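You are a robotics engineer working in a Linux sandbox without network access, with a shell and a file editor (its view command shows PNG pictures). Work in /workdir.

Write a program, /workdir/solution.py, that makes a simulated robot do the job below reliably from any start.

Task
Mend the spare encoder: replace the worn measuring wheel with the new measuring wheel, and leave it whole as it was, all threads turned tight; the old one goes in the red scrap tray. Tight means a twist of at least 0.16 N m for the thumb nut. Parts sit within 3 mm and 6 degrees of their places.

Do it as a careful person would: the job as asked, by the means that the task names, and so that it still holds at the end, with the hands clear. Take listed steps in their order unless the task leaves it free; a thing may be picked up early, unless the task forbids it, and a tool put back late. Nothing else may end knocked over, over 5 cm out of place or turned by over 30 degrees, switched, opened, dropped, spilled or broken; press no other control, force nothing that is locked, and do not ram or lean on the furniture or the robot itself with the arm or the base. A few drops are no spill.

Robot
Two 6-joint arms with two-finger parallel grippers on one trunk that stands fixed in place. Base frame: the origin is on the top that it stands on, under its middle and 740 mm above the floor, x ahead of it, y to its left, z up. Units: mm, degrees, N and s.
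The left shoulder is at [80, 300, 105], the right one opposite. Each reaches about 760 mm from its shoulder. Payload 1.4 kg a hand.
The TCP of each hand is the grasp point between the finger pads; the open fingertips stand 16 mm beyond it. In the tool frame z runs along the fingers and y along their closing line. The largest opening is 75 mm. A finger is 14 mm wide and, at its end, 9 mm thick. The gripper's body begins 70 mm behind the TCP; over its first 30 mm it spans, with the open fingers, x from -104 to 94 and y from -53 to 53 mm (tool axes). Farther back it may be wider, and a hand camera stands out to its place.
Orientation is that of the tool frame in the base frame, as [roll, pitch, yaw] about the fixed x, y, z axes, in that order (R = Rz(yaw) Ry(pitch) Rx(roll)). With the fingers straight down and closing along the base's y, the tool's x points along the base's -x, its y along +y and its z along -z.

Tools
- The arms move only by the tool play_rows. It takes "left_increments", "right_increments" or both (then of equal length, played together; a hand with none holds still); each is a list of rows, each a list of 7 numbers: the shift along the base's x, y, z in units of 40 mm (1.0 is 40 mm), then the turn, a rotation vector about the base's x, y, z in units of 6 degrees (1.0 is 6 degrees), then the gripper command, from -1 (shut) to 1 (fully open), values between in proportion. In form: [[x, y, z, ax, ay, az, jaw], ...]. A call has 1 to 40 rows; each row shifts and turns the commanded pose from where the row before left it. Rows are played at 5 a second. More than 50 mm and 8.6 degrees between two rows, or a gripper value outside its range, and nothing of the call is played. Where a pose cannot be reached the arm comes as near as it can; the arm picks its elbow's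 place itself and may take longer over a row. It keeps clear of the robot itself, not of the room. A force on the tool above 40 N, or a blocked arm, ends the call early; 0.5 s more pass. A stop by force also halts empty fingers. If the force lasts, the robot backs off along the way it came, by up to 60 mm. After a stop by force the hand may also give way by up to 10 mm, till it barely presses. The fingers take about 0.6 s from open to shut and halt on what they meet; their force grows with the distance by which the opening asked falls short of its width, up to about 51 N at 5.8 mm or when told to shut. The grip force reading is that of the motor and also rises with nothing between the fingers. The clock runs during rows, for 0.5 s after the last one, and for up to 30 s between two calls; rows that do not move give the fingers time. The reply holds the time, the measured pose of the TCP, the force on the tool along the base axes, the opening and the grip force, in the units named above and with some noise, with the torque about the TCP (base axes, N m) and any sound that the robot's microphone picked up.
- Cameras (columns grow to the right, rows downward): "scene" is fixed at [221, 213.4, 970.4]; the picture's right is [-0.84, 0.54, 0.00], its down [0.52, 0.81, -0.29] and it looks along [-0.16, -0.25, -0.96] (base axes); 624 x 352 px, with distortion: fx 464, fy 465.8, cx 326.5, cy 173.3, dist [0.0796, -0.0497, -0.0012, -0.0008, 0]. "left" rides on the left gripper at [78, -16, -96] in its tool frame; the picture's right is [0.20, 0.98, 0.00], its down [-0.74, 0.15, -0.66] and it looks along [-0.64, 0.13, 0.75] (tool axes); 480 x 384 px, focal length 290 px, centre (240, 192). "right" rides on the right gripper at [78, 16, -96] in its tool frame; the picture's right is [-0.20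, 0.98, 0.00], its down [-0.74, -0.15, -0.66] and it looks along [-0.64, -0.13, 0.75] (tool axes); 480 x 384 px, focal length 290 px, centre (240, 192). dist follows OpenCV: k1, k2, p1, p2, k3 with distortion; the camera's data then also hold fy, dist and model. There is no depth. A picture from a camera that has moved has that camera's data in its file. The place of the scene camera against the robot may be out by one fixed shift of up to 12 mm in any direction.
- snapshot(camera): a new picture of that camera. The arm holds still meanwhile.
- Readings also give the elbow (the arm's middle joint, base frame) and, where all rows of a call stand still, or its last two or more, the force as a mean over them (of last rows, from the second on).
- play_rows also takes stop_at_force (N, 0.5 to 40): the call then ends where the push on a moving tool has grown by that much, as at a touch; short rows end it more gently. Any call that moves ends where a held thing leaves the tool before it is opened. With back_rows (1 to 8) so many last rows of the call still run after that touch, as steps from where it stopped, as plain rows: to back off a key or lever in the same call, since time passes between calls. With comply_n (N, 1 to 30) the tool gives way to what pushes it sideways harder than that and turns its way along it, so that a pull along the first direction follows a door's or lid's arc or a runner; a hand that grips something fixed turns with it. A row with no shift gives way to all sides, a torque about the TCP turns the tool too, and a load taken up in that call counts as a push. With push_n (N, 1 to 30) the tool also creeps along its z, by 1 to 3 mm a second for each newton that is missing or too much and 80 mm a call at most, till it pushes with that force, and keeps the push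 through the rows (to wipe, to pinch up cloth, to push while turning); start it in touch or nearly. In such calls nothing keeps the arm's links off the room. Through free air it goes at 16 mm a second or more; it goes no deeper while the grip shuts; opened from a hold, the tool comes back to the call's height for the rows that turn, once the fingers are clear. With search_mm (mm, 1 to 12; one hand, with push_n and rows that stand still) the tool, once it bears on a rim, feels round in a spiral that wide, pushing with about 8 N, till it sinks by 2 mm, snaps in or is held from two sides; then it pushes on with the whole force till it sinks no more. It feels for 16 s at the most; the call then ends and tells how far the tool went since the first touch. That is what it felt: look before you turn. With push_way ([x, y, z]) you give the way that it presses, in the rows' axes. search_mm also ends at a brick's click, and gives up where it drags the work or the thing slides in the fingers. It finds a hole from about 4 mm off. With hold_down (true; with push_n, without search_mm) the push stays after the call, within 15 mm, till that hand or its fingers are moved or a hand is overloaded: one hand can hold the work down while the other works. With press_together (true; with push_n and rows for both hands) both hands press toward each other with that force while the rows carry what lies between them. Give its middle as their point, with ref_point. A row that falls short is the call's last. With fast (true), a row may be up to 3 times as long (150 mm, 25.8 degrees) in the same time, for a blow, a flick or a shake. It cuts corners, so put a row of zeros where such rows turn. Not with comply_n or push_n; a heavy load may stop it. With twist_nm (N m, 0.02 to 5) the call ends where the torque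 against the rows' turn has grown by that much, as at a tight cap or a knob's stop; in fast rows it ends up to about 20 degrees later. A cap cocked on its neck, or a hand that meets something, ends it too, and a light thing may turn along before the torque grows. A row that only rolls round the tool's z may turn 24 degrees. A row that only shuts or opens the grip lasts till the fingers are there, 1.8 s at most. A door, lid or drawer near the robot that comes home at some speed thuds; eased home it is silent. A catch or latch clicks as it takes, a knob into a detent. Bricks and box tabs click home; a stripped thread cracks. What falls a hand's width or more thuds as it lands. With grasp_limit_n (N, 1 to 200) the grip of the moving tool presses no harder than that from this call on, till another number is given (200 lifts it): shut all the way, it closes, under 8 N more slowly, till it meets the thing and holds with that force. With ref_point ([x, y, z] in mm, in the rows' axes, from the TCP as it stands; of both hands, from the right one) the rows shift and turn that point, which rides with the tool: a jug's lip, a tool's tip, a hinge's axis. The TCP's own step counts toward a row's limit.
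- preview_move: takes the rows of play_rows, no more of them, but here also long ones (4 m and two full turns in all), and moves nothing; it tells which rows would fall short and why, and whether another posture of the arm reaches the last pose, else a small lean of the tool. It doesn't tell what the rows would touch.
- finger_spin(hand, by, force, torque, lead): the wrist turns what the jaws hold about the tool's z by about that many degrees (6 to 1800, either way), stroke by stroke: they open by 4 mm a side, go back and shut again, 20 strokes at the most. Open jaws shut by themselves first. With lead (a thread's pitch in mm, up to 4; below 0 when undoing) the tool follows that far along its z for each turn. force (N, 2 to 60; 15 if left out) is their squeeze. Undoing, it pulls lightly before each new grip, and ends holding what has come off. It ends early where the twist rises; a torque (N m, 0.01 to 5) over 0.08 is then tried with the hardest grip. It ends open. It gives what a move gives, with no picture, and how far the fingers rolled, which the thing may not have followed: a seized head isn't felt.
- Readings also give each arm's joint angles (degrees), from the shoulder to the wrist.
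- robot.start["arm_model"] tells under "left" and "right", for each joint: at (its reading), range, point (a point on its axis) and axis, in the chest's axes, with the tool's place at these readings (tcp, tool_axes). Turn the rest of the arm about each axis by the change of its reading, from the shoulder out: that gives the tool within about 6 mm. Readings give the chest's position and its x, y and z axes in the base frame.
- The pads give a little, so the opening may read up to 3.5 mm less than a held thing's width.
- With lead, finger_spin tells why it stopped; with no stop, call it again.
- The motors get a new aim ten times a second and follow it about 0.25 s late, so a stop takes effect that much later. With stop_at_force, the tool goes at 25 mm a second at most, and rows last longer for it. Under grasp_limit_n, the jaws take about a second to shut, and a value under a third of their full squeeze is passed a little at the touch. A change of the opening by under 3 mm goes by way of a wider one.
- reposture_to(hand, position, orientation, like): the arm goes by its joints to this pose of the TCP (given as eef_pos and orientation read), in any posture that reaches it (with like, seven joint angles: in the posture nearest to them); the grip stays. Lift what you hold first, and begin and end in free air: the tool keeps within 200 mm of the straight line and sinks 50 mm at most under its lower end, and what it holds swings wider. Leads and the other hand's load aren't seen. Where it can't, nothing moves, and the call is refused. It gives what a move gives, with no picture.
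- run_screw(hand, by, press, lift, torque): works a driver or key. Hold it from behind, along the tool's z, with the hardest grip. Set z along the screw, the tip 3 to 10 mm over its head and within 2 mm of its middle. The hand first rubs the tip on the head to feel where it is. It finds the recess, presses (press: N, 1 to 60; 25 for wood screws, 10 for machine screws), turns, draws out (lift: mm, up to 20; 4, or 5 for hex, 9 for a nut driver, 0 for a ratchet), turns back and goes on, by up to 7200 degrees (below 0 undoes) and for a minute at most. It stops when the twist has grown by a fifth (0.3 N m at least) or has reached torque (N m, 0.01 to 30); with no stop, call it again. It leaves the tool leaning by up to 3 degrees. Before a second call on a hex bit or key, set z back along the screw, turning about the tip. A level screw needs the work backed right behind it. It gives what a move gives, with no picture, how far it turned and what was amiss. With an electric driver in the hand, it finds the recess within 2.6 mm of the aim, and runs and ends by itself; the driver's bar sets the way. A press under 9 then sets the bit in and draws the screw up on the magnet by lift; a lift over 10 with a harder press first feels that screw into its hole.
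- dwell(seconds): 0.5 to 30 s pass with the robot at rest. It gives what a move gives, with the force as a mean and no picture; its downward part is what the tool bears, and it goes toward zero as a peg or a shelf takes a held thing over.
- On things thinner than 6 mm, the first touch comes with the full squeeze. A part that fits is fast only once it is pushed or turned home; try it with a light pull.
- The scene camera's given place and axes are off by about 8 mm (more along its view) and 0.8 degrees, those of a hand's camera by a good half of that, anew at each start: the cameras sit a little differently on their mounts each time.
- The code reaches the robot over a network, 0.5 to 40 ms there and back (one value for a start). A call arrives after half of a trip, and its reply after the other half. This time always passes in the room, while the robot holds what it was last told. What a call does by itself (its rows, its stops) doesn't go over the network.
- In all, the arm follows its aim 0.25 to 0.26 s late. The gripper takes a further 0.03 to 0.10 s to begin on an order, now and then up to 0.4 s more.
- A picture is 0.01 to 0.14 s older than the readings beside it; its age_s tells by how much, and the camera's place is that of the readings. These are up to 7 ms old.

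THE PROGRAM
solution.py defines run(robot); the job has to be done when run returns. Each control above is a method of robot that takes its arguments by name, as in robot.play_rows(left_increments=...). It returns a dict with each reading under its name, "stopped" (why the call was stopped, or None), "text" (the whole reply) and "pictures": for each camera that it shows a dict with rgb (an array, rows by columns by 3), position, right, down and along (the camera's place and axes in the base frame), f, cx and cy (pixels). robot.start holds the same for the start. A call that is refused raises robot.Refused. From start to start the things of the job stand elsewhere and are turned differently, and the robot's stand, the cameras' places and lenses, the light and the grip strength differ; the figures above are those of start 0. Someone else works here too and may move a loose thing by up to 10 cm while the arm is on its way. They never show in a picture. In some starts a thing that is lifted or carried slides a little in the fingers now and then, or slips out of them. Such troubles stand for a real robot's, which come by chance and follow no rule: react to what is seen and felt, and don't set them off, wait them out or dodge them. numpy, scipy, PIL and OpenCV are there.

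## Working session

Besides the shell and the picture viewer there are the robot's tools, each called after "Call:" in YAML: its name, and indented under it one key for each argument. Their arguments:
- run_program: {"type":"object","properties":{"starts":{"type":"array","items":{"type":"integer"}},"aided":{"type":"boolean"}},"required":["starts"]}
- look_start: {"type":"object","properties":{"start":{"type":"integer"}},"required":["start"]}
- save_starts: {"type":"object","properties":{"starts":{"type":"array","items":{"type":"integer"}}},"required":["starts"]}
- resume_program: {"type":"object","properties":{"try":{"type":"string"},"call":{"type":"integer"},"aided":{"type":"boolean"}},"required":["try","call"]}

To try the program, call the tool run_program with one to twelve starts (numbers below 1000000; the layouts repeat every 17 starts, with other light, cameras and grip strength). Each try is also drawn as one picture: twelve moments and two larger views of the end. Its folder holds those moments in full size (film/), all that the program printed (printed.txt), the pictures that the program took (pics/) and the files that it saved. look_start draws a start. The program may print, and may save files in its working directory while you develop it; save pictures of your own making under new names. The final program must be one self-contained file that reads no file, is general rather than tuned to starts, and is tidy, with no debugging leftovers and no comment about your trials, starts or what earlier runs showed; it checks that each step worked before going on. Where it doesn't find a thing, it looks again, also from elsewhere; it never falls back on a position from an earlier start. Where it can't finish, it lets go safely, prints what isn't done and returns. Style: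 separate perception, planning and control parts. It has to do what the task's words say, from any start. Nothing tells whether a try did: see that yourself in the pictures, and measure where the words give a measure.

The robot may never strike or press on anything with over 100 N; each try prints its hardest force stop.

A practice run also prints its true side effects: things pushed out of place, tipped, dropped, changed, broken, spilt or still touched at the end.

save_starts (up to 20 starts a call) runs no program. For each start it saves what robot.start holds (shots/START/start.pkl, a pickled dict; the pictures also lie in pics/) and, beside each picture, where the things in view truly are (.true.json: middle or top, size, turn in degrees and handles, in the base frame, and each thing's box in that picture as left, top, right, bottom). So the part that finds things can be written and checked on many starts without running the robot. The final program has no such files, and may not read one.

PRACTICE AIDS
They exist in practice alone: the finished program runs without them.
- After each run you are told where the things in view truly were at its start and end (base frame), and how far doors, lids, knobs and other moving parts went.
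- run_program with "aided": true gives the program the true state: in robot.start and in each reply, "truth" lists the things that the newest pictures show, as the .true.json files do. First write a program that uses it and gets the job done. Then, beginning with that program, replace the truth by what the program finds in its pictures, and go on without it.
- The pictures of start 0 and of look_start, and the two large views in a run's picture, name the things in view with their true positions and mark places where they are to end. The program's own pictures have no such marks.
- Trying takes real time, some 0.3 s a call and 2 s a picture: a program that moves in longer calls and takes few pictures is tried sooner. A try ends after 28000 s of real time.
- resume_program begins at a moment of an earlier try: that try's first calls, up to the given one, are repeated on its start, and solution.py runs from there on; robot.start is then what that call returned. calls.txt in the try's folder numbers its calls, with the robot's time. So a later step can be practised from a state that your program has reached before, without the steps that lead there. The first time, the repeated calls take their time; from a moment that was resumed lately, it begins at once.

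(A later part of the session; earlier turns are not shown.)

```bash
cd /workdir && ls && wc -l src/*.py && cat src/z_job.py
```

```text
__pycache__
dev
pics
runs
shots
solution.py
src
src_v1
start0
  100 src/a_geometry.py
  195 src/b_edges.py
  209 src/c_models.py
   77 src/d_table.py
  165 src/e_planning.py
  256 src/f_control.py
  488 src/z_job.py
 1490 total


# =====================================================================================
# The job
# =====================================================================================

TRIES = 8
STROKE, MOST_STROKES = 120.0, 32
SNUG_TWIST, FINAL_TWIST = 0.15, 0.4     # both beyond what the joints' friction shows
OTHER_LEANS = (-10.0, 22.0)             # for places near an arm's foot, far from it, or beside something tall


class Job:
    def __init__(self, robot):
        self.robot = robot
        self.hands = [Hand(robot, "left"), Hand(robot, "right")]
        self.hand = self.fitter = self.hands[0]     # the one at work, and the one that takes the encoder apart
        self.layout = Layout({hand.side: hand.foot for hand in self.hands})
        self.slant = 0.0                            # a step that is begun anew comes from another side

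    # ----- moving

    def hands_for(self, place, wanted=None):
        """The hands, the better placed one first; the one that is wanted has a head start."""
        return sorted(self.hands, key=lambda hand: length(place - hand.foot) - 220 * (hand is wanted))

    def route(self, target, *onward):
        """A way to the target that the arm can follow, and on through the other poses, or None."""
        hand = self.hand
        ways = self.layout.routes(hand.side, hand.tool, target, hand.hang + hand.droop)
        return next((way for way in ways if hand.reaches(*way, *onward)), None)

    def go(self, target):
        way = self.route(target)
        hitch = self.hand.travel(way) if way else "no way found"
        if hitch:
            raise Retry(f"the {self.hand.side} arm did not get through ({hitch})")

    def go_to_rest(self):
        if length(place_of(self.hand.reading) - place_of(self.hand.rest)) > 40:
            self.go(self.hand.rest)

    def use(self, hand):
        """Put this hand to work, with the other one out of its way."""
        if hand is not self.hand:
            self.go_to_rest()
            self.hand = hand
        return hand

    def withdraw(self):
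        """Rise clear of everything, letting go of whatever is fast."""
        hand = self.hand
        if hand.asked_opening == SHUT and hand.opening > 10 and not hand.load:
            hand.grip(hand.opening + 16)
        if not hand.rise(self.layout.safe_height(place_of(hand.tool), hand.hang), speed=40) and hand.load:
            if hand.carried[2, 3] < STUD_TOP and self.layout.from_axis(place_of(hand.carried)) < 10:
                hand.move(hand.tool)
                hand.release()
                self.withdraw()

    def natural_heading(self):
        return bearing(self.layout.on_axis(0) - self.layout.foot(self.hand.side)) + self.slant

    def hover_over(self, part, place, height, flat=None):
        """Go to above a place; returns the tool's pose for holding the part there, or None if out of reach."""
        hand, layout = self.hand, self.layout
        leans = (part.grip_lean, *OTHER_LEANS)
        stances = [stance_for(part, lean) for lean in leans]
        if hand.load:
            stances = [stance_with(hand.hold), stances[0]]
        outward = direction(bearing(place - layout.foot(hand.side)))
        for grip in layout.approaches(hand.side, part, place, stances, flat)[:20]:
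            above = raised(grip, height)
            if self.route(above, grip, nudged(grip, -6 * outward), nudged(grip, 6 * outward), raised(grip, -6)):
                print("hover", part.name, place, "heading", round(heading_of(grip) - bearing(outward)), "lean", round(tilt_of(grip @ pose(turn=(0, 180, 0)))), "gap", round(clearance(grip, opening_for(part), layout.obstacles(part, place))))  # DEBUG
                self.go(above)
                return grip
        return None

    # ----- looking

    def scene_view(self):
        picture = Picture(self.robot.snapshot(camera="scene")["pictures"]["scene"])
        for hand in self.hands:
            for points in hand.outlines():
                picture.cover(carry(inverse(picture.stated_pose), points))
        return picture, picture.stated_pose

    def wide_views(self):
        """Pictures of the table with their cameras: from above, then from the hands turned to several sides."""
        self.go_to_rest()
        yield self.scene_view()
        for hand in [self.hand] if self.hand.load else self.hands:
            self.use(hand)
            for swing in (0, 40, 80, 120, -40):
                heading = -np.sign(hand.foot[1]) * swing
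                lookout = tool_pose(self.layout.foot(hand.side) + 165 * direction(heading) + [0, 0, 135], heading)
                if self.route(lookout):
                    self.go(lookout)
                    yield hand.look(), hand.camera

    def spot(self, thing, picture, camera):
        """Where a picture shows a thing lying on the table, or None."""
        hand, layout = self.hand, self.layout
        taken = [place for other, place in layout.places.items() if TRAY not in (thing, other) and other is not thing]
        taken += layout.ruled_out if thing is not TRAY else []

        def allowed(cells):
            return np.all([layout.off_robot(cells), layout.from_axis(cells) > 40,
                           *(np.linalg.norm(cells - place[:2], axis=-1) > 20 for place in taken)], axis=0)

        cover_solids(picture, camera, layout.encoder, encoder_solids(layout.stack))
        if hand.load:
            cover_solids(picture, camera, hand.carried, hand.load.solids)
        place = TopView(picture, camera, thing.height / 2).spot(thing.colour, thing.radius, allowed)
        print("spot", thing.name, place)  # DEBUG
        return place

    def search(self, thing, *views):
        """Find a thing on the table, in these views or else in further ones."""
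        for picture, camera in chain(views, self.wide_views()):
            place = self.spot(thing, picture, camera)
            if place is not None:
                self.layout.places[thing] = place
                return
        self.layout.ruled_out.clear()
        raise Retry(f"the {thing.name} is nowhere to be seen")

    def locate(self, part):
        """Find a part that is not where it was, on the spindle or on the table."""
        picture = self.visit_encoder(part)
        if part not in self.layout.places:
            self.search(part, (picture, self.hand.camera))

    def calibrate(self, hand):
        """Find how the camera sits on a hand, against other backgrounds if need be."""
        picture = Picture(self.robot.start["pictures"][hand.side])
        for turn in (25, -25, 50):
            fit = find_mount(picture, hand.side, hand.opening)
            print("mount", fit.share, difference(hand.mount, fit.pose))  # DEBUG
            if fit.share > 0.8:
                hand.mount = fit.pose
                return
            hand.move(nudged(hand.rest, turn=(0, 0, -np.sign(hand.foot[1]) * turn)))
            picture = hand.look(with_fingers=True)
        raise Trouble(f"the {hand.side} camera does not make out its own fingers")

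    def survey(self):
        for hand in self.hands:
            self.calibrate(hand)
        for picture, camera in self.wide_views():
            view = TopView(picture, camera, PLATE_TOP)
            plate = view.plate()
            if plate is not None:
                break
        else:
            raise Trouble("the encoder is nowhere to be seen")
        self.layout.settle_on(plate, view.room())
        print("encoder", place_of(plate))  # DEBUG
        self.fitter = min(self.hands, key=lambda hand: self.layout.from_axis(hand.foot))
        for thing in (TRAY, NEW_WHEEL):
            self.search(thing, (picture, camera))

    def sight_load(self, picture):
        """Measure how the part sits in the fingers."""
        hand, part = self.hand, self.hand.load
        fit = find_held(picture, hand.mount, part, hand.hold)
        print("held", part.name, round(fit.share, 2), fit.support, place_of(fit.pose), fit.pose[:2, 2] * 57.3)  # DEBUG
        if fit.share > 0.65:
            hand.hold = fit.pose
        if part.hex_bore:
            turned, contrast = find_bore(picture, hand.mount, hand.hold)
            print("bore in hand", round(difference(hand.hold, turned)[5], 1), round(contrast, 1))  # DEBUG
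            if contrast > 7:
                hand.hold = turned
        cover_solids(picture, hand.mount, hand.hold, part.solids)

    def sight_encoder(self, missing=None):
        """Correct the hand's pose by a look at the encoder, and see whether a missing part is on its spindle."""
        hand, layout = self.hand, self.layout
        picture = hand.look()
        if hand.load:
            self.sight_load(picture)
        stacks = [layout.stack] + ([[(missing, missing.seat)]] if missing and missing.hex_bore and not layout.stack else [])
        fit = best_of(find_encoder(picture, hand.camera, layout.encoder, stack) for stack in stacks)
        if fit.share < 0.7 or fit.support < 40:
            print("bad fix", round(fit.share, 2), fit.support)  # DEBUG
            raise Retry("the encoder was not made out")
        hand.learn(layout.encoder @ inverse(fit.pose) @ hand.tool)
        layout.origin = hand.error[:3] * [1, 1, 0]
        print("fix", hand.error, round(fit.share, 2), fit.support)  # DEBUG
        if missing:
            height = find_on_spindle(picture, hand.camera, layout.encoder, missing)
            if height is not None:
                layout.places[missing] = layout.on_axis(height)
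        return picture

    def visit_encoder(self, missing=None):
        self.go(tool_pose(self.layout.on_axis(160), self.natural_heading(), 12))
        return self.sight_encoder(missing)

    def sight_on_table(self, part, expected, span):
        picture = self.hand.look()
        fit = find_part(picture, self.hand.camera, part, expected, (10, 10, 4, 1.5, 1.5), span)
        print("table", part.name, place_of(fit.pose), fit.pose[:2, 2] * 57.3, round(fit.share, 2), fit.support)  # DEBUG
        if fit.share < 0.6:
            self.layout.ruled_out.append(self.layout.places.pop(part))
            place = self.spot(part, picture, self.hand.camera)
            if place is not None:
                self.layout.places[part] = place
            raise Retry(f"the {part.name} is not where it was")
        self.layout.ruled_out.clear()
        self.layout.places[part] = place_of(fit.pose)
        return picture, fit.pose

    # ----- taking and putting

    def lower_round(self, part, grip):
        """Bring the open fingers down round a part."""
        hand = self.hand
        near_table = grip[2, 3] - FINGER_REACH < 5 and part.height < 15       # a flat part is gripped by feel
        hand.lower(grip, grip[2, 3] - 3.5 * near_table, step=6)
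        miss = difference(hand.tool, grip)
        print("miss", miss, round(hand.surplus, 1))  # DEBUG
        hand.ease_off()
        if length(miss[:2]) > 4 or miss[2] < -4:
            raise Retry(f"the fingers did not get down to the {part.name}")

    def take_from_table(self, part, wanted):
        layout, place = self.layout, self.layout.places[part]
        for hand in self.hands_for(place, wanted):
            self.use(hand).asked_opening = opening_for(part)
            grip = self.hover_over(part, place, 50)
            if grip is not None:
                break
        else:
            layout.ruled_out.append(layout.places.pop(part))
            raise Retry(f"what looks like the {part.name} lies out of reach")
        picture, found = self.sight_on_table(part, pose(place), 50)
        flat = bearing(find_bore(picture, hand.camera, found)[0][:3, 0]) if part.hex_bore else None
        better = self.hover_over(part, place_of(found), 40, flat)
        grip = nudged(grip, place_of(found) - place) if better is None else better
        hand.lower(grip, grip[2, 3] + 17, step=12)
        _, closer = self.sight_on_table(part, found, 14)
        grip = nudged(grip, place_of(closer) - place_of(found))
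        self.lower_round(part, grip)
        hand.grasp(part, pose(layout.places.pop(part), (0, 0, heading_of(hand.tool) + 90)))
        hand.rise(grip[2, 3] + 20)
        self.sight_load(hand.look())

    def reach_for_seated(self, part, heading):
        hand, layout = self.hand, self.layout
        hand.asked_opening = opening_for(part)
        self.visit_encoder()
        grip = tool_at(layout.places[part], heading, stance_for(part, part.grip_lean))
        hand.move(raised(grip, layout.safe_height(place_of(grip), FINGER_REACH) - grip[2, 3]))
        hand.lower(grip, grip[2, 3] + 18, step=12)
        self.sight_encoder()
        self.lower_round(part, grip)
        return grip

    def lift_off(self, part):
        hand, layout = self.hand, self.layout
        self.reach_for_seated(part, square_heading(self.natural_heading(), layout.shaft_flat))
        hand.grasp(part, pose(layout.places.pop(part), (0, 0, layout.shaft_flat)))
        self.lift_clear()

    def lift_clear(self):
        hand = self.hand
        if not hand.rise(STUD_TOP + 6 + hand.hang, speed=30):
            raise Retry(f"the {hand.load.name} does not come off the spindle")

    def take(self, part, hand):
        """Get a part into this hand, in the grip that suits the work on the encoder."""
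        if self.layout.on_spindle(part):
            self.use(hand)
            return self.unscrew() if part is NUT else self.lift_off(part)
        for _ in range(3):
            self.take_from_table(part, hand)
            if self.hand is hand and self.grip_is_true():
                return None
            self.lay_aside(hand)
        raise Retry(f"the {part.name} does not sit well in the fingers")

    def grip_is_true(self):
        hand = self.hand
        askew = difference(stance_for(hand.load, hand.load.grip_lean), stance_with(hand.hold))
        return length(askew[3:]) < 10 and length(askew[:3]) < 7

    def set_down(self, grip):
        hand, part = self.hand, self.hand.load
        hand.lower(grip, grip[2, 3] + 20, step=15)
        if not hand.lower(grip, grip[2, 3] - 15, step=5):
            raise Retry(f"nothing bears the {part.name}")
        print("set down", place_of(hand.carried))  # DEBUG
        self.layout.places[part] = place_of(hand.carried) * [1, 1, 0]
        hand.ease_off()
        hand.release()
        hand.rise(hand.height + 30)

    def lay_aside(self, next_hand):
        """Lay what is held on the table, where that hand can take it."""
        hand = self.hand
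        grip = self.hover_over(hand.load, self.layout.parking_place(hand.side, next_hand.side), 30)
        if grip is None:
            raise Retry(f"there is no way to lay the {hand.load.name} down")
        self.set_down(grip)

    def put_in_tray(self):
        hand, part, layout = self.hand, self.hand.load, self.layout
        for _ in range(5):
            expected = layout.places[TRAY]
            grip = self.hover_over(part, expected + [0, 0, TRAY.floor], 85)
            if grip is None:
                raise Retry("the tray is out of this arm's reach")
            picture = hand.look()
            self.sight_load(picture)
            self.search(TRAY, (picture, hand.camera))
            if length(layout.places[TRAY] - expected) < 12 and length((place_of(hand.tool) - expected)[:2]) < 40:
                self.set_down(nudged(grip, layout.places[TRAY] - expected))
                picture, _ = self.sight_on_table(part, pose(layout.places[part] + [0, 0, TRAY.floor]), 30)
                return self.search(TRAY, (picture, hand.camera))
        raise Retry("the tray's place stays uncertain")

    # ----- work on the spindle

    def pose_on_axis(self, height, heading):
        """The tool's pose, near this heading, that holds the load upright on the encoder's axis."""
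        hand = self.hand
        angle = heading - heading_of(hand.tool) + bearing(hand.carried[:3, 0])
        if hand.load.hex_bore:
            angle += wrapped(self.layout.shaft_flat - angle, 60)
        return pose(self.layout.on_axis(height), (0, 0, angle)) @ inverse(hand.hold)

    def bring_over_stud(self, heading):
        """Line the load up just above the stud; returns the tool's pose there."""
        hand = self.hand
        self.go(self.pose_on_axis(STUD_TOP + 12 + hand.droop, heading))
        for look in range(2):
            self.sight_encoder()
            if not self.grip_is_true():
                raise Retry(f"the {hand.load.name} has slid in the fingers")
            line = self.pose_on_axis(STUD_TOP + 5, heading_of(hand.tool))
            hand.lower(line, line[2, 3], step=4)
        print("miss", difference(hand.tool, line))  # DEBUG
        hand.settle(line, 1.2, 1.5)
        return line

    def slide_on(self):
        hand, part = self.hand, self.hand.load
        line, gaps = self.bring_over_stud(self.natural_heading()), []
        for _ in range(8):
            hand.lower(line, part.seat + hand.hang - 6, gain=0.5)
            gaps.append(hand.carried[2, 3] - part.seat)
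            print("gap", round(gaps[-1], 1), difference(hand.tool, line))  # DEBUG
            stalled = sum(gap < gaps[-1] + 1 for gap in gaps[:-1])
            if gaps[-1] < (4.5 if stalled else 1.5):
                return self.let_go_on_spindle(part)
            if stalled > 2:
                break
            if stalled == 2 and part.hex_bore and hand.carried[2, 3] < SHAFT_TOP + 4:
                hand.roll_till_it_sinks()
                line = nudged(line, turn=(0, 0, heading_of(hand.tool) - heading_of(line)), pivot=self.layout.on_axis(0))
            else:
                hand.wiggle(3, 5, 1.5)
        raise Retry(f"the {part.name} does not go down the spindle")

    def let_go_on_spindle(self, part):
        if self.hand.load:
            self.hand.release()
        self.withdraw()
        self.layout.places.pop(part, None)
        self.visit_encoder(part)
        if not self.layout.seated(part):
            raise Retry(f"the {part.name} does not sit in its place")

    def unscrew(self):
        hand = self.hand
        grip = self.reach_for_seated(NUT, self.natural_heading() - STROKE / 2)
        hand.grip(SHUT)
        lead = difference(grip, hand.aim)
        del self.layout.places[NUT]
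        for _ in range(MOST_STROKES):
            hand.move(*hand.turning(STROKE))
            if hand.comes_up():
                hand.load, hand.hold = NUT, inverse(stance_for(NUT, NUT.grip_lean))
                return self.lift_clear()
            grip = raised(grip, PITCH * STROKE / 360)
            lead = hand.regrip(grip, lead, opening_for(NUT))
        raise Retry("the thumb nut does not come off")

    def start_thread(self, heading):
        """Press the nut on the stud and turn it until a light pull no longer lifts it; returns its height."""
        hand = self.hand
        for _ in range(4):
            line = self.bring_over_stud(heading)
            hand.lower(line, NUT.seat + hand.hang, step=3, gain=0.4)
            print("nut at", place_of(hand.carried) - self.layout.on_axis(0))  # DEBUG
            hand.move(*hand.turning(-STROKE))
            print("nut at", place_of(hand.carried) - self.layout.on_axis(0))  # DEBUG
            hand.relax()
            if not hand.comes_up():
                hand.load = None
                return
            self.lift_clear()
        raise Retry("the thumb nut does not take the thread")

    def screw_on(self):
        hand, heading = self.hand, self.natural_heading() + STROKE / 2
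        self.start_thread(heading)
        grip = tool_at(self.layout.on_axis(THREAD_START), heading, stance_for(NUT, NUT.grip_lean))
        lead = np.zeros(6)
        for stroke in range(MOST_STROKES):
            lead = hand.regrip(grip, lead, opening_for(NUT))
            if hand.move(*hand.turning(-STROKE), twist_nm=SNUG_TWIST):
                hand.regrip(nudged(grip, turn=(0, 0, -40)), lead, opening_for(NUT))
                before = heading_of(hand.tool)  # DEBUG
                hitch = hand.move(*hand.turning(-70, 2), twist_nm=FINAL_TWIST)
                print("final", stroke, hitch, before - heading_of(hand.tool))  # DEBUG
                if hitch and "torque" in hitch:
                    return self.let_go_on_spindle(NUT)
            grip = raised(grip, -min(PITCH * STROKE / 360, grip[2, 3] - NUT.seat - NUT.grip_height - PAD_MIDDLE))
        raise Retry("the thumb nut does not come tight")

    # ----- the steps, each of which can begin from wherever its part is

    def take_off(self, part):
        if self.layout.from_axis(self.layout.places[part]) < 80:
            self.take(part, self.fitter)
            self.lay_aside(self.fitter)

    def scrap(self, part):
        if not self.layout.in_tray(part):
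            self.take(part, self.hands_for(self.layout.places[TRAY])[0])
            self.put_in_tray()
        if not self.layout.in_tray(part):
            raise Retry(f"the {part.name} is not in the tray")

    def fit(self, part):
        if not self.layout.seated(part):
            self.take(part, self.fitter)
            self.slide_on()

    def fasten(self, part):
        self.take(part, self.fitter)
        self.screw_on()

    def free_hand(self):
        self.withdraw()
        if self.hand.load:
            self.lay_aside(self.fitter)

    def persist(self, step, part):
        for attempt in range(TRIES):
            self.slant = (0, 15, -15)[attempt % 3]
            try:
                if attempt:
                    self.free_hand()
                if part not in self.layout.places:
                    self.locate(part)
                return step(part)
            except Retry as reason:
                print(f"Setback: {reason}.")
        raise Trouble(f"it failed {TRIES} times")

    def clear_off(self):
        """Leave the hands empty and away from the work, as far as that can be done."""
        for action in (self.free_hand, self.go_to_rest):
            try:
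                action()
            except (Retry, Trouble, self.robot.Refused) as reason:
                print(f"The {self.hand.side} hand could not be cleared: {reason}.")


def run(robot):
    job = Job(robot)
    steps = [("take off", job.take_off, NUT), ("take off", job.take_off, WASHER), ("scrap", job.scrap, WORN_WHEEL),
             ("fit", job.fit, NEW_WHEEL), ("refit", job.fit, WASHER), ("tighten", job.fasten, NUT)]
    try:
        job.survey()
        while steps:
            job.persist(*steps[0][1:])
            steps.pop(0)
    except (Retry, Trouble, robot.Refused) as reason:
        print(f"Stopped: {reason}.  Not done:", "; ".join(f"{verb} the {part.name}" for verb, _, part in steps))
    job.clear_off()
    if not steps:
        print("Done: the new wheel is on, the thumb nut is tight and the worn wheel is in the tray.")
```

```bash
cd /workdir && cat src/a_geometry.py src/b_edges.py && cat dev/build.sh dev/tail.py
```

```text
"""Replace the measuring wheel of the spare encoder.

The arms' readings are only roughly true, so every close move is aimed by the hand's own camera:
models of the fingers, the encoder and the loose parts are fitted to the edges in its pictures.

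Parts: geometry, perception, planning, control, the job.  Units: mm, degrees, N, N m.
"""
from dataclasses import dataclass
from itertools import chain

import cv2
import numpy as np
from scipy.ndimage import map_coordinates
from scipy.spatial.transform import Rotation


class Trouble(Exception):
    """A step did not work and cannot be put right."""


class Retry(Exception):
    """A step did not work, but may when begun anew."""


# =====================================================================================
# Geometry: poses are 4 x 4 matrices
# =====================================================================================

def pose(position=(0, 0, 0), turn=(0, 0, 0)):
    """Pose from a position and a rotation vector."""
    matrix = np.eye(4)
    matrix[:3, :3] = Rotation.from_rotvec(np.asarray(turn, float), degrees=True).as_matrix()
    matrix[:3, 3] = position
    return matrix


def pose_from_axes(position, x, y, z):
    matrix = pose(position)
    matrix[:3, :3] = Rotation.from_matrix(np.array([x, y, z], float).T).as_matrix()
    return matrix


def inverse(matrix):
    return np.linalg.inv(matrix)


def carry(matrix, points):
    return np.asarray(points, float) @ matrix[:3, :3].T + matrix[:3, 3]


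def place_of(matrix):
    return matrix[:3, 3].copy()


def difference(start, end):
    """Shift and rotation vector, both in the outer axes, that lead from one pose to another."""
    turn = Rotation.from_matrix(end[:3, :3] @ start[:3, :3].T).as_rotvec(degrees=True)
    return np.r_[end[:3, 3] - start[:3, 3], turn]


def nudged(matrix, shift=(0, 0, 0), turn=(0, 0, 0), pivot=None):
    """The pose turned about a pivot (its own origin by default) and shifted, in the outer axes."""
    pivot = place_of(matrix) if pivot is None else np.asarray(pivot, float)
    return pose(pivot + shift, turn) @ pose(-pivot) @ matrix


def raised(matrix, height):
    return nudged(matrix, (0, 0, height))


def tool_pose(position, heading, lean=0.0):
    """Fingers down, the camera looking towards the heading; a lean swings the tips that way."""
    return pose(position, (0, 0, heading)) @ pose(turn=(0, 180 - lean, 0))


def bearing(vector):
    return float(np.degrees(np.arctan2(vector[1], vector[0])))


def direction(angle):
    angle = np.radians(angle)
    return np.stack([np.cos(angle), np.sin(angle), np.zeros_like(angle)], -1)


def heading_of(tool):
    return wrapped(bearing(tool[:3, 1]) - 90)


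def tilt_of(matrix):
    return float(np.degrees(np.arccos(np.clip(matrix[2, 2], -1, 1))))


def wrapped(angle, period=360.0):
    return (angle + period / 2) % period - period / 2


def length(vector):
    return float(np.linalg.norm(vector))


# =====================================================================================
# Perception: pictures, and fitting a model's edges to them
# =====================================================================================

class Picture:
    """An undistorted picture with the channels in which edges are sought."""

    def __init__(self, data):
        self.focal = np.array([data["f"], data.get("fy", data["f"])], float)
        self.centre = np.array([data["cx"], data["cy"]], float) - 0.5
        self.stated_pose = pose_from_axes(data["position"], data["right"], data["down"], data["along"])
        rgb = np.ascontiguousarray(data["rgb"], np.uint8)
        if data.get("dist") is not None:
            lens = np.diag([*self.focal, 1.0])
            lens[:2, 2] = self.centre
            rgb = cv2.undistort(rgb, lens, np.asarray(data["dist"], float))
        self.rgb = rgb.astype(np.float32)
        self.size = np.array(rgb.shape[1::-1])
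        grey = self.rgb.mean(2)
        red, green, blue = np.log(self.rgb + 8).transpose(2, 0, 1)
        self.channels = {"light": 2.5 * grey / np.percentile(grey, 75), "blue": 2 * (blue - red),
                         "gold": 1.5 * (green - blue), "red": red - green}
        self.covered = np.zeros(grey.shape, bool)

    def project(self, points):
        """Pixels of points given in the camera's frame."""
        return points[..., :2] / np.maximum(points[..., 2:], 1.0) * self.focal + self.centre

    def shows(self, pixels):
        inside = ((pixels > 3) & (pixels < self.size - 4)).all(-1)
        column, row = np.moveaxis(np.clip(pixels, 0, self.size - 1).astype(int), -1, 0)
        return inside & ~self.covered[row, column]

    def cover(self, points, margin=4):
        """Mark as hidden the convex outline of points given in the camera's frame."""
        mask = np.zeros(self.covered.shape, np.uint8)
        hull = cv2.convexHull(np.clip(self.project(points), -2000, 2000).round().astype(np.int32))
        cv2.fillConvexPoly(mask, hull, 1)
        cv2.polylines(mask, [hull], True, 1, 2 * margin)
        self.covered |= mask > 0

    def sample(self, channel, pixels):
        return map_coordinates(self.channels[channel], [pixels[..., 1], pixels[..., 0]], order=1, mode="nearest")


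@dataclass
class Edge:
    """Points on a model's edge.  The channel rises (sign 1), falls (-1) or just changes (0) outwards."""
    points: np.ndarray
    along: np.ndarray
    outward: np.ndarray
    channel: str
    sign: int

    def only(self, keep):
        return Edge(self.points[keep], self.along[keep], self.outward[keep], self.channel, self.sign)

    def in_picture(self, picture, in_camera):
        """The points' pixels and the edge's outward normals there."""
        pixels, ahead, outside = (picture.project(carry(in_camera, self.points + 0.1 * step))
                                  for step in (0, self.along, self.outward))
        normals = (ahead - pixels)[:, ::-1] * [1, -1]
        normals /= np.linalg.norm(normals, axis=1, keepdims=True) + 1e-12
        return pixels, normals * np.sign(((outside - pixels) * normals).sum(1, keepdims=True))


def line_edge(start, end, outward, count, channel, sign, trim=0.1):
    start, end = np.asarray(start, float), np.asarray(end, float)
    points = start + np.linspace(trim, 1 - trim, count)[:, None] * (end - start)
    along = np.tile((end - start) / length(end - start), (count, 1))
    return Edge(points, along, np.tile(np.asarray(outward, float), (count, 1)), channel, sign)


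def ring_edge(eye, radius, height, side, channel, sign, count=48, middle=(0, 0)):
    """A level circle: its "near" or "far" half as seen from the eye, or "all" of it."""
    angles = np.arange(count) * 360 / count
    outward = direction(angles)
    edge = Edge(outward * radius + [*middle, height], direction(angles + 90), outward, channel, sign)
    facing = outward[:, :2] @ (eye[:2] - middle) - radius
    return edge.only({"near": facing > 0, "far": facing <= 0, "all": np.ones(count, bool)}[side])


def behind_cylinders(points, eye, cylinders, margin=1.5):
    """Which points are hidden by upright cylinders (radius, foot, top) on the z axis, their own apart."""
    sight = eye - points
    closest = -(points[:, :2] * sight[:, :2]).sum(1) / (sight[:, :2] ** 2).sum(1)
    spread = np.linalg.norm(points[:, :2], axis=1)
    hidden = np.zeros(len(points), bool)
    for radius, foot, top in cylinders:
        enter, leave = np.maximum((foot - points[:, 2]) / sight[:, 2], 0), (top - points[:, 2]) / sight[:, 2]
        nearest = points[:, :2] + np.clip(closest, enter, np.maximum(leave, enter))[:, None] * sight[:, :2]
        own = (points[:, 2] > top - 1) | ((spread < radius + margin) & (points[:, 2] > foot - 1))
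        hidden |= ~own & (np.linalg.norm(nearest, axis=1) < radius + margin)
    return hidden


def cylinder_points(radius, foot, top):
    ring = direction(np.arange(0, 360, 15.0)) * radius
    return np.vstack([ring + [0, 0, foot], ring + [0, 0, top]])


def strongest_steps(picture, edge, pixels, normals, reach):
    """Along each normal: the offset and the strength of the best step of the edge's kind."""
    offsets = np.arange(-reach - 1.5, reach + 1.51, 0.5)
    line = pixels[:, None] + offsets[:, None] * normals[:, None]
    sideways = (normals[:, ::-1] * [1, -1])[:, None]
    profile = np.mean([picture.sample(edge.channel, line + k * sideways) for k in (-1, 0, 1)], 0)
    slope = (profile[:, 4:] + profile[:, 3:-1] - profile[:, 1:-3] - profile[:, :-4]) / 2
    slope = slope * edge.sign if edge.sign else np.abs(slope)
    before, here, after, offsets = slope[:, :-2], slope[:, 1:-1], slope[:, 2:], offsets[3:-3]
    merit = here * (here >= before) * (here >= after) * np.exp(-0.5 * (offsets / reach) ** 2)
    best = np.arange(len(pixels)), merit.argmax(1)
    bend = np.minimum(before[best] - 2 * here[best] + after[best], -1e-6)
    return offsets[best[1]] + 0.25 * (before[best] - after[best]) / bend, np.where(merit[best] > 0, here[best], 0)


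@dataclass
class Fit:
    """A fitted pose, the share of the visible model points that lie on an edge, and their number."""
    pose: np.ndarray
    share: float
    support: int


def visible_edges(picture, model, in_camera):
    """(edge, pixels, normals) for what the picture can show of a model."""
    found = []
    for edge in model(place_of(inverse(in_camera))):
        pixels, normals = edge.in_picture(picture, in_camera)
        keep = picture.shows(pixels)
        if keep.any():
            found.append((edge.only(keep), pixels[keep], normals[keep]))
    return found


def fit_model(picture, camera, model, start, doubt, reaches=(8, 5, 3, 2, 1.5), expected=None, pivot=None):
    """Pose of a model (a function from the eye's place to edges) that lays it on the picture's edges.

    All poses share one frame.  The doubt says, for each shift and each turn about the pivot,
    how far the model may be from where it is expected.
    """
    expected = start if expected is None else expected
    pivot = place_of(expected) if pivot is None else pivot
    to_camera, stiffness = inverse(camera), 1 / np.asarray(doubt, float) ** 2
    state = difference(pose(pivot), start @ inverse(expected) @ pose(pivot))

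    def placed(change):
        return nudged(expected, change[:3], change[3:], pivot)

    misses, shown = np.zeros(0), 0
    for reach in reaches:
        matches, shown = [np.zeros((0, 7))], 0
        for edge, pixels, normals in visible_edges(picture, model, to_camera @ placed(state)):
            offsets, strengths = strongest_steps(picture, edge, pixels, normals, reach)
            matches.append(np.c_[edge.points, pixels + normals * offsets[:, None], normals][strengths > 0.08])
            shown += len(pixels)
        points, targets, normals = np.split(np.vstack(matches), [3, 5], axis=1)

        def gaps(change):
            return ((picture.project(carry(to_camera @ placed(change), points)) - targets) * normals).sum(1)

        misses = gaps(state)
        slopes = np.stack([(gaps(state + 0.01 * step) - misses) / 0.01 for step in np.eye(6)], 1)
        scale, step = reach / 4, np.zeros(6)
        for _ in range(6):
            weights = 1 / (scale ** 2 + (misses + slopes @ step) ** 2) / 2
            normal_matrix = slopes.T @ (slopes * weights[:, None]) + np.diag(stiffness)
            step = -np.linalg.solve(normal_matrix, slopes.T @ (weights * misses) + stiffness * state)
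        state = state + step
        misses = gaps(state)
    support = int((np.abs(misses) < 0.7).sum())
    return Fit(placed(state), support / max(shown, 1), support)


def swing_onto_edges(picture, camera, model, start, span, blur=2.5):
    """The model swung about the camera, by up to span pixels, to where its edges answer best."""
    shifts = np.stack(np.meshgrid(*[np.arange(-span, span + 1, 2)] * 2), -1).reshape(-1, 1, 2)
    score = -2e-4 * (shifts[:, 0] ** 2).sum(1) / span
    seen = visible_edges(picture, model, inverse(camera) @ start)
    if not seen:
        return start
    for edge, pixels, normals in seen:
        smooth = cv2.GaussianBlur(picture.channels[edge.channel], (0, 0), blur)
        column, row = np.moveaxis(np.clip(pixels + shifts, 0, picture.size - 1).round().astype(int), -1, 0)
        down, right = np.gradient(smooth)
        slope = right[row, column] * normals[:, 0] + down[row, column] * normals[:, 1]
        slope = slope * edge.sign if edge.sign else np.abs(slope) / 2
        score = score + (np.tanh(slope / 0.08) * picture.shows(pixels + shifts)).sum(1)
    middle = np.vstack([pixels for _, pixels, _ in seen]).mean(0)
    old, new = (camera[:3, :3] @ np.r_[(pixel - picture.centre) / picture.focal, 1]
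                for pixel in (middle, middle + shifts[score.argmax(), 0]))
    turn = np.degrees(np.cross(old, new) / length(old) / length(new))
    return nudged(start, turn=turn, pivot=place_of(camera))


#!/bin/bash
# build.sh [final]
cd /workdir
if [ "$1" = final ]; then cat src/[a-z]_*.py | grep -v "# DEBUG" > solution.py; else cat src/[a-z]_*.py dev/tail.py > solution.py; fi
python3 -m py_compile solution.py && wc -l solution.py


# ---------------- development only ----------------
import pickle as _pickle, time as _time
np.set_printoptions(precision=1, suppress=True, linewidth=170)
class _Rec:
    def __init__(s, robot):
        s.r = robot; s.start = robot.start; s.log = [('start', {}, robot.start)]; s.Refused = robot.Refused; s.out = open('trace.txt', 'w')
    def __getattr__(s, n):
        f = getattr(s.r, n)
        def g(**k):
            import sys
            o = f(**k); s.log.append((n, k, o)); names = []; fr = sys._getframe(1)
            while fr and fr.f_code.co_name != 'run': names.append(fr.f_code.co_name); fr = fr.f_back
            line = f"{len(s.log)-1} {'<'.join(x for x in names if x not in ('play', 'move', '_job'))[:48]} "
            if 'left_eef_pos' in o:
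                h = 'right' if 'right_increments' in k or k.get('hand') == 'right' else 'left'
                rows = k.get(h + '_increments'); d = np.sum(rows, 0)[:6] * [40, 40, 40, 6, 6, 6] if rows else ''
                line += f"t{o['t']} {h[0]} d{d} p{o[h+'_eef_pos']} o{o[h+'_orientation']} F{o[h+'_wrist_force']} Mz{o[h+'_moment'][2]} w{o[h+'_grip_width']} g{o[h+'_grasp_force']} "
                line += ' | '.join(l for l in o['text'].split('\n') if not l.startswith(('left_', 'right_', 'chest', 't:', 'left joints', 'right joints')))
            elif n == 'snapshot':
                t = o.get('truth') or []; t = t['things'] if isinstance(t, dict) else t
                line += k['camera'] + ' ' + '; '.join(f"{x['name'][:5]} {[int(v) for v in x['centre']]} y{x['yaw']:.0f} t{x['tilt']}" for x in t if 'centre' in x and 'tray' not in x['name'])
            else: line += o['text'][:200]
            print(line, file=s.out, flush=True)
            return o
        return g
_job = run
def run(robot):
    import builtins
    rec = _Rec(robot); t0 = _time.time(); plain = builtins.print
    def both(*a, **k):
        if 'file' in k or str(a[0])[0].isupper(): plain(*a, **k)
        if 'file' not in k: plain('##', *a, file=rec.out, flush=True)
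    globals()['print'] = both
    try: _job(rec)
    finally:
        _pickle.dump(rec.log, open('log.pkl', 'wb')); print('real time', round(_time.time() - t0))
```

```bash
cd /workdir && cat src/c_models.py src/d_table.py
```

```text
# =====================================================================================
# Perception: the shapes of the fingers, the encoder and its parts
# =====================================================================================

@dataclass(frozen=True)
class Part:
    """A turned part.  Its frame lies in the middle of its underside."""
    name: str
    colour: str
    solids: tuple           # upright cylinders: radius, foot, top
    rings: tuple            # circles that show as edges: radius, height, side, channel, sign
    hex_bore: bool
    seat: float             # height of its underside on the encoder
    grip_height: float      # of the pads' middle above its underside
    grip_width: float
    grip_lean: float = 0.0  # leaning fingers let the arm reach higher

    @property
    def radius(self):
        return max(solid[0] for solid in self.solids)

    @property
    def height(self):
        return self.solids[-1][2]


@dataclass(frozen=True)
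class Tray:
    name: str = "scrap tray"
    colour: str = "red"
    radius: float = 62.0
    height: float = 28.0
    floor: float = 4.0


TRAY = Tray()
WHEEL_SOLIDS = ((31.5, 0.0, 12.0), (12.0, 12.0, 24.0))
WHEEL_RIM = (26.4, 11.9, "all", "light", 1)
WORN_WHEEL = Part("worn wheel", "dull", WHEEL_SOLIDS, (WHEEL_RIM,), True, 66.0, 20.0, 24.0, 8.0)
NEW_WHEEL = Part("new wheel", "steel", WHEEL_SOLIDS,
                 (WHEEL_RIM, (30.4, 9.6, "near", "light", -1), (31.4, 4.8, "near", "light", 1)), True, 66.0, 20.0, 24.0, 8.0)
WASHER = Part("washer", "brass", ((14.5, 0.0, 10.0),),
              ((14.4, 8.8, "far", "gold", -1), (14.0, 0.4, "near", "gold", -1)), False, 90.0, 7.3, 29.0)
NUT = Part("thumb nut", "black", ((10.0, 0.0, 8.0), (16.5, 8.0, 21.0)),
           ((15.5, 20.9, "far", "light", 1), (15.9, 8.1, "near", "light", 1)), False, 100.0, 12.0, 33.5)
BORE_APOTHEM = 6.0

PLATE_HALF, PLATE_TOP = (47.6, 59.6), 10.0
PLATE_SCREWS = [(38.1 * i, 50.1 * k) for i in (-1, 1) for k in (-1, 1)]
ENCODER_SOLIDS = ((37.0, 10.0, 22.0), (29.0, 22.0, 57.0), (10.0, 57.0, 66.0), (7.0, 66.0, 89.0), (4.0, 89.0, 110.0))
SHAFT_TOP, STUD_TOP = 89.0, 110.0
THREAD_START, PITCH = 107.0, 1.25      # where the nut's underside stands once it has taken the thread

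# A finger's outline as its camera sees it, in tool axes, y counted outwards from its pad.
FINGER_OUTLINE = np.array([[-57.3, 2.7, -44.7], [-7.6, -0.37, 12.06], [5.2, 0.22, 15.83],
                           [6.7, 2.58, 15.14], [6.75, 7.46, -12.42], [6.9, 20.3, -43.4]])
FINGER_REACH, PAD_MIDDLE = 16.0, 10.0


def designed_mount(side):
    """The hand camera's pose in the tool frame, as designed."""
    k = 1 if side == "left" else -1
    return pose_from_axes((78.25, -16.2 * k, -96.0), (0.2032 * k, 0.9791, 0.001),
                          (-0.7385, 0.153 * k, -0.6566), (-0.643, 0.1335 * k, 0.7543))


def finger_outlines(opening):
    return [FINGER_OUTLINE * [1, side, 1] + [0, side * opening / 2, 0] for side in (-1, 1)]


def finger_model(opening):
    edges = []
    for side, corners in zip((-1, 1), finger_outlines(opening)):
        outwards = [(0, -side, 0), (0, -side, 0), (0, 0, 1), (0, side, 0), (0, side, 0)]
        edges += [line_edge(corners[k], corners[k + 1], outwards[k], count, "light", 1, 0.3 if k == 2 else 0.15)
                  for k, count in enumerate((14, 5, 3, 7, 10))]
    return lambda eye: edges


def bore_edges():
    corners = direction(np.arange(-30.0, 331, 60)) * BORE_APOTHEM / np.cos(np.pi / 6) + [0, 0, NEW_WHEEL.height]
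    return [line_edge(corners[k], corners[k + 1], direction(60.0 * k), 5, "light", 1, 0.2) for k in range(6)]


def unhidden(edges, eye, solids):
    return [edge.only(~behind_cylinders(edge.points, eye, solids)) for edge in edges]


def encoder_solids(stack):
    """The cylinders of the encoder and of the (part, height) pairs on its spindle."""
    return [*ENCODER_SOLIDS, *((radius, foot + height, top + height)
                               for part, height in stack for radius, foot, top in part.solids)]


def part_model(part, others=()):
    return lambda eye: unhidden([ring_edge(eye, *ring) for ring in part.rings], eye, [*part.solids, *others])


def encoder_model(stack):
    """The encoder with these (part, height) pairs on its spindle."""
    def model(eye):
        edges = [ring_edge(eye, 36.8, 21.9, "far", "blue", 1), ring_edge(eye, 36.5, 10.5, "near", "blue", 1)]
        for axis, sign in ((0, 1), (0, -1), (1, 1), (1, -1)):
            outward, along = np.eye(3)[axis] * sign, np.eye(3)[1 - axis] * PLATE_HALF[1 - axis]
            middle = outward * PLATE_HALF[axis] + [0, 0, 2.9 if eye[axis] * sign > PLATE_HALF[axis] else 8.4]
            edges.append(line_edge(middle - along, middle + along, outward, 24, "blue", -1, 0.05))
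        edges += [ring_edge(eye, 4.75, 12.6, "all", "blue", 1, 8, screw) for screw in PLATE_SCREWS]
        if stack:
            wheel, height = stack[0]
            edges += [ring_edge(eye, radius, level + height, *kind) for radius, level, *kind in wheel.rings[:2]]
        else:
            edges.append(ring_edge(eye, 10.2, 65.5, "near", "light", -1, 32))
        return unhidden(edges, eye, encoder_solids(stack))
    return model


def cover_fingers(picture, mount, opening):
    for corners in finger_outlines(opening):
        root = corners[[0, 5]] + [0, 0, -25]
        picture.cover(carry(inverse(mount), corners[:5]))
        picture.cover(carry(inverse(mount), np.vstack([corners[[0, 4, 5]], root])))
    picture.covered[int(0.83 * picture.size[1]):] = True


def cover_solids(picture, camera, place, solids):
    for solid in solids:
        picture.cover(carry(inverse(camera) @ place, cylinder_points(*solid)))


def find_mount(picture, side, opening):
    """The hand camera's true pose in the tool frame, from where it sees the open fingers."""
    camera, model = designed_mount(side), finger_model(opening)
    picture.covered[int(0.83 * picture.size[1]):] = True
    fits = []
    for depth in (-10, 0, 10):
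        start = swing_onto_edges(picture, camera, model, pose(camera[:3, 2] * depth), 24)
        fits.append(fit_model(picture, camera, model, start, (5, 3, 5, 0.35, 0.35, 0.35), (12, 8, 5, 3, 2, 1.5),
                              np.eye(4), place_of(camera)))
    best = best_of(fits)
    return Fit(inverse(best.pose) @ camera, best.share, best.support)


def best_of(fits):
    return max(fits, key=lambda fit: fit.support)


def find_encoder(picture, camera, expected, stack):
    """Fit the encoder near where it is expected or, failing that, in a ring of places round there."""
    model = encoder_model(stack)

    def near(place, span):
        def fit(start, reaches):
            return fit_model(picture, camera, model, start, (12, 12, 12, 3, 3, 4), reaches, place, place_of(camera))

        coarse = best_of(fit(start, (14, 10, 6, 4, 2.5, 1.5, 1.5))
                         for start in (place, swing_onto_edges(picture, camera, model, place, span)))
        # The wheel's rings are easily taken for one another, which tilts the fit.
        starts = [place] + [nudged(coarse.pose, turn=tilt * camera[:3, 0]) for tilt in (-2, 2)]
        return best_of([coarse] + [fit(start, (3, 2, 1.5, 1.5)) for start in starts])

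    fit = near(expected, 60)
    if fit.share > 0.8:
        return fit
    return best_of([fit] + [near(nudged(expected, 27 * direction(angle)), 30) for angle in np.arange(0.0, 360, 45)])


def find_part(picture, camera, part, expected, doubt, span):
    """Fit a part's rings, starting within span pixels of where it is expected."""
    model = part_model(part)
    starts = [expected, swing_onto_edges(picture, camera, model, expected, span, 1.5)]
    return best_of(fit_model(picture, camera, model, start, (*doubt, 0.01), (6, 4, 3, 2, 1.5), expected)
                   for start in starts)


def find_held(picture, mount, part, hold):
    """A part's pose in the tool frame; it may have slid or swung between the pads."""
    def fit(swing, span):
        expected = nudged(hold, turn=(0, swing, 0), pivot=(0, 0, PAD_MIDDLE))
        model = part_model(part)
        return best_of(fit_model(picture, mount, model, start, (3, 0.7, 2, 1.5, 5, 0.01), (6, 4, 3, 2, 1.5), expected,
                                 (0, 0, PAD_MIDDLE))
                       for start in (expected, swing_onto_edges(picture, mount, model, expected, span, 1.5)))

    steady = fit(0, 16)
    return steady if steady.share > 0.8 else best_of([steady] + [fit(swing, 24) for swing in (-40, -26, -13, 13, 26, 40)])


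def find_on_spindle(picture, camera, encoder, part):
    """The height at which a part sits on the encoder's spindle, or None."""
    heights = np.arange(part.seat, STUD_TOP + 1, 3.0)
    fit = best_of(fit_model(picture, camera, part_model(part, [(4.0, 0.0, STUD_TOP - height)]), raised(encoder, height),
                            (0.5, 0.5, 3, 0.5, 0.5, 0.01), (4, 2.5, 1.5)) for height in heights)
    print("spindle", part.name, difference(raised(encoder, part.seat), fit.pose), round(fit.share, 2), fit.support)  # DEBUG
    return max(fit.pose[2, 3], part.seat) if fit.share > 0.55 else None


def find_bore(picture, camera, place):
    """A wheel's pose turned so that its x points at a flat of the bore, and how clearly that shows."""
    def model(eye):
        return bore_edges()

    def contrast(fit):
        steps = [strongest_steps(picture, *seen, 1.0) for seen in visible_edges(picture, model, inverse(camera) @ fit.pose)]
        return sum((np.minimum(strength, 0.5) * np.exp(-(offset / 0.4) ** 2)).sum() for offset, strength in steps)

    fits = [fit_model(picture, camera, model, place @ pose(turn=(0, 0, angle)), (0.7, 0.7, 0.7, 0.01, 0.01, 15),
                      (3, 2, 1.5, 1.2)) for angle in (-20, 0, 20)]
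    best = max(fits, key=contrast)
    return nudged(place, turn=(0, 0, difference(place, best.pose)[5])), contrast(best)
# =====================================================================================
# Perception: searching the table top by colour, with any camera
# =====================================================================================

class TopView:
    """A picture redrawn as a map of a level plane, its colours taken relative to the table's."""
    CELL = 2.0
    GRID = np.stack(np.meshgrid(np.arange(-130, 430, CELL), np.arange(-420, 420, CELL), indexing="ij"), -1)

    def __init__(self, picture, camera, height):
        points = carry(inverse(camera), np.dstack([self.GRID, np.full(self.GRID.shape[:2], height)]))
        pixels = picture.project(points).astype(np.float32)
        steep = np.linalg.norm(self.GRID - camera[:2, 3], axis=-1) < 1.7 * (camera[2, 3] - height)
        self.known = picture.shows(pixels) & (points[..., 2] > 0) & steep
        rgb = cv2.remap(picture.rgb, pixels[..., 0], pixels[..., 1], cv2.INTER_LINEAR) + 8
        middle = self.known & (np.abs(self.GRID - (170, 0)) < (200, 330)).all(-1)
        samples = rgb[middle] if middle.any() else rgb.reshape(-1, 3)
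        table = np.median(samples[samples.sum(1) >= np.median(samples.sum(1))], 0)
        red, green, blue = np.log(rgb / table).transpose(2, 0, 1)
        self.light, self.redness, self.blueness, self.goldness = np.exp(green), red - green, blue - red, green - blue

    def likeness(self, colour):
        """For each cell, from 0 to 1, how well it has this colour."""
        def between(values, low, high):
            return np.clip((values - low) / (high - low), 0, 1)

        plain = between(self.redness, 0.4, 0.2) * between(self.blueness, 0.45, 0.3) * between(self.goldness, 0.6, 0.3)
        lit = between(self.light, 0.3, 0.45)
        return {"red": between(self.redness, 0.4, 0.7),
                "blue": between(self.blueness, 0.25, 0.45) * between(self.redness, -0.08, -0.2),
                "brass": between(self.goldness, 0.25, 0.55) * between(self.redness, 0.7, 0.45),
                "black": between(self.light, 0.6, 0.4) * plain,
                "steel": between(self.blueness, 0.03, 0.11) * plain * lit,
                "dull": between(self.light, 0.9, 0.7) * plain * between(self.light, 0.15, 0.3)}[colour]

    def room(self):
        """For each cell, how far the table round it is seen to be bare."""
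        bare = self.known & (self.light > 0.6) & (np.abs(self.blueness) < 0.08) & (np.abs(self.redness) < 0.1)
        bare = cv2.medianBlur(np.pad(bare.astype(np.uint8), 3), 5)
        return cv2.distanceTransform(bare, cv2.DIST_L2, 5)[3:-3, 3:-3] * self.CELL

    def _mean(self, values, window):
        """Mean over the known cells of a window round each cell, and the share of it that is known."""
        window = window.astype(np.float32) / window.sum()
        total, known = (cv2.filter2D((layer * self.known).astype(np.float32), -1, window,
                                     borderType=cv2.BORDER_CONSTANT) for layer in (values, 1.0))
        return total / np.maximum(known, 0.05), known

    def _offsets(self, reach):
        cells = np.arange(-int(reach / self.CELL), int(reach / self.CELL) + 1) * self.CELL
        return np.stack(np.meshgrid(cells, cells, indexing="ij"), -1)

    def _patch_score(self, likeness, patch, border):
        inside, seen = self._mean(likeness, patch)
        return (inside - 1.5 * self._mean(likeness, border)[0]) * np.clip(seen / 0.6, 0, 1)

    def _peak(self, score, radius):
        peak = self.GRID[np.unravel_index(score.argmax(), score.shape)]
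        top = (score > 0.95 * score.max()) & (np.linalg.norm(self.GRID - peak, axis=-1) < radius)
        return np.r_[self.GRID[top].mean(0), 0.0]

    def spot(self, colour, radius, allowed):
        """The allowed place that looks most like a round patch of this colour, or None."""
        spread = np.linalg.norm(self._offsets(1.5 * radius + 8), axis=-1)
        border = (spread > 1.25 * radius + 2) & (spread < 1.5 * radius + 8)
        score = self._patch_score(self.likeness(colour), spread < 0.9 * radius, border) * allowed(self.GRID)
        return self._peak(score, radius) if score.max() > 0.35 else None

    def plate(self):
        """Pose of the encoder's blue plate, or None."""
        offsets, blue, scores = self._offsets(100), self.likeness("blue"), {}
        for angle in range(-90, 90, 2):
            beyond = (np.abs(offsets @ pose(turn=(0, 0, angle))[:2, :2]) - PLATE_HALF).max(-1)
            patch = (beyond < 0) & (np.linalg.norm(offsets, axis=-1) > 45)
            scores[angle] = self._patch_score(blue, patch, (beyond > 0) & (beyond < 12))
        angle = max(scores, key=lambda angle: scores[angle].max())
        return pose(self._peak(scores[angle], 10), (0, 0, angle)) if scores[angle].max() > 0.35 else None
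```

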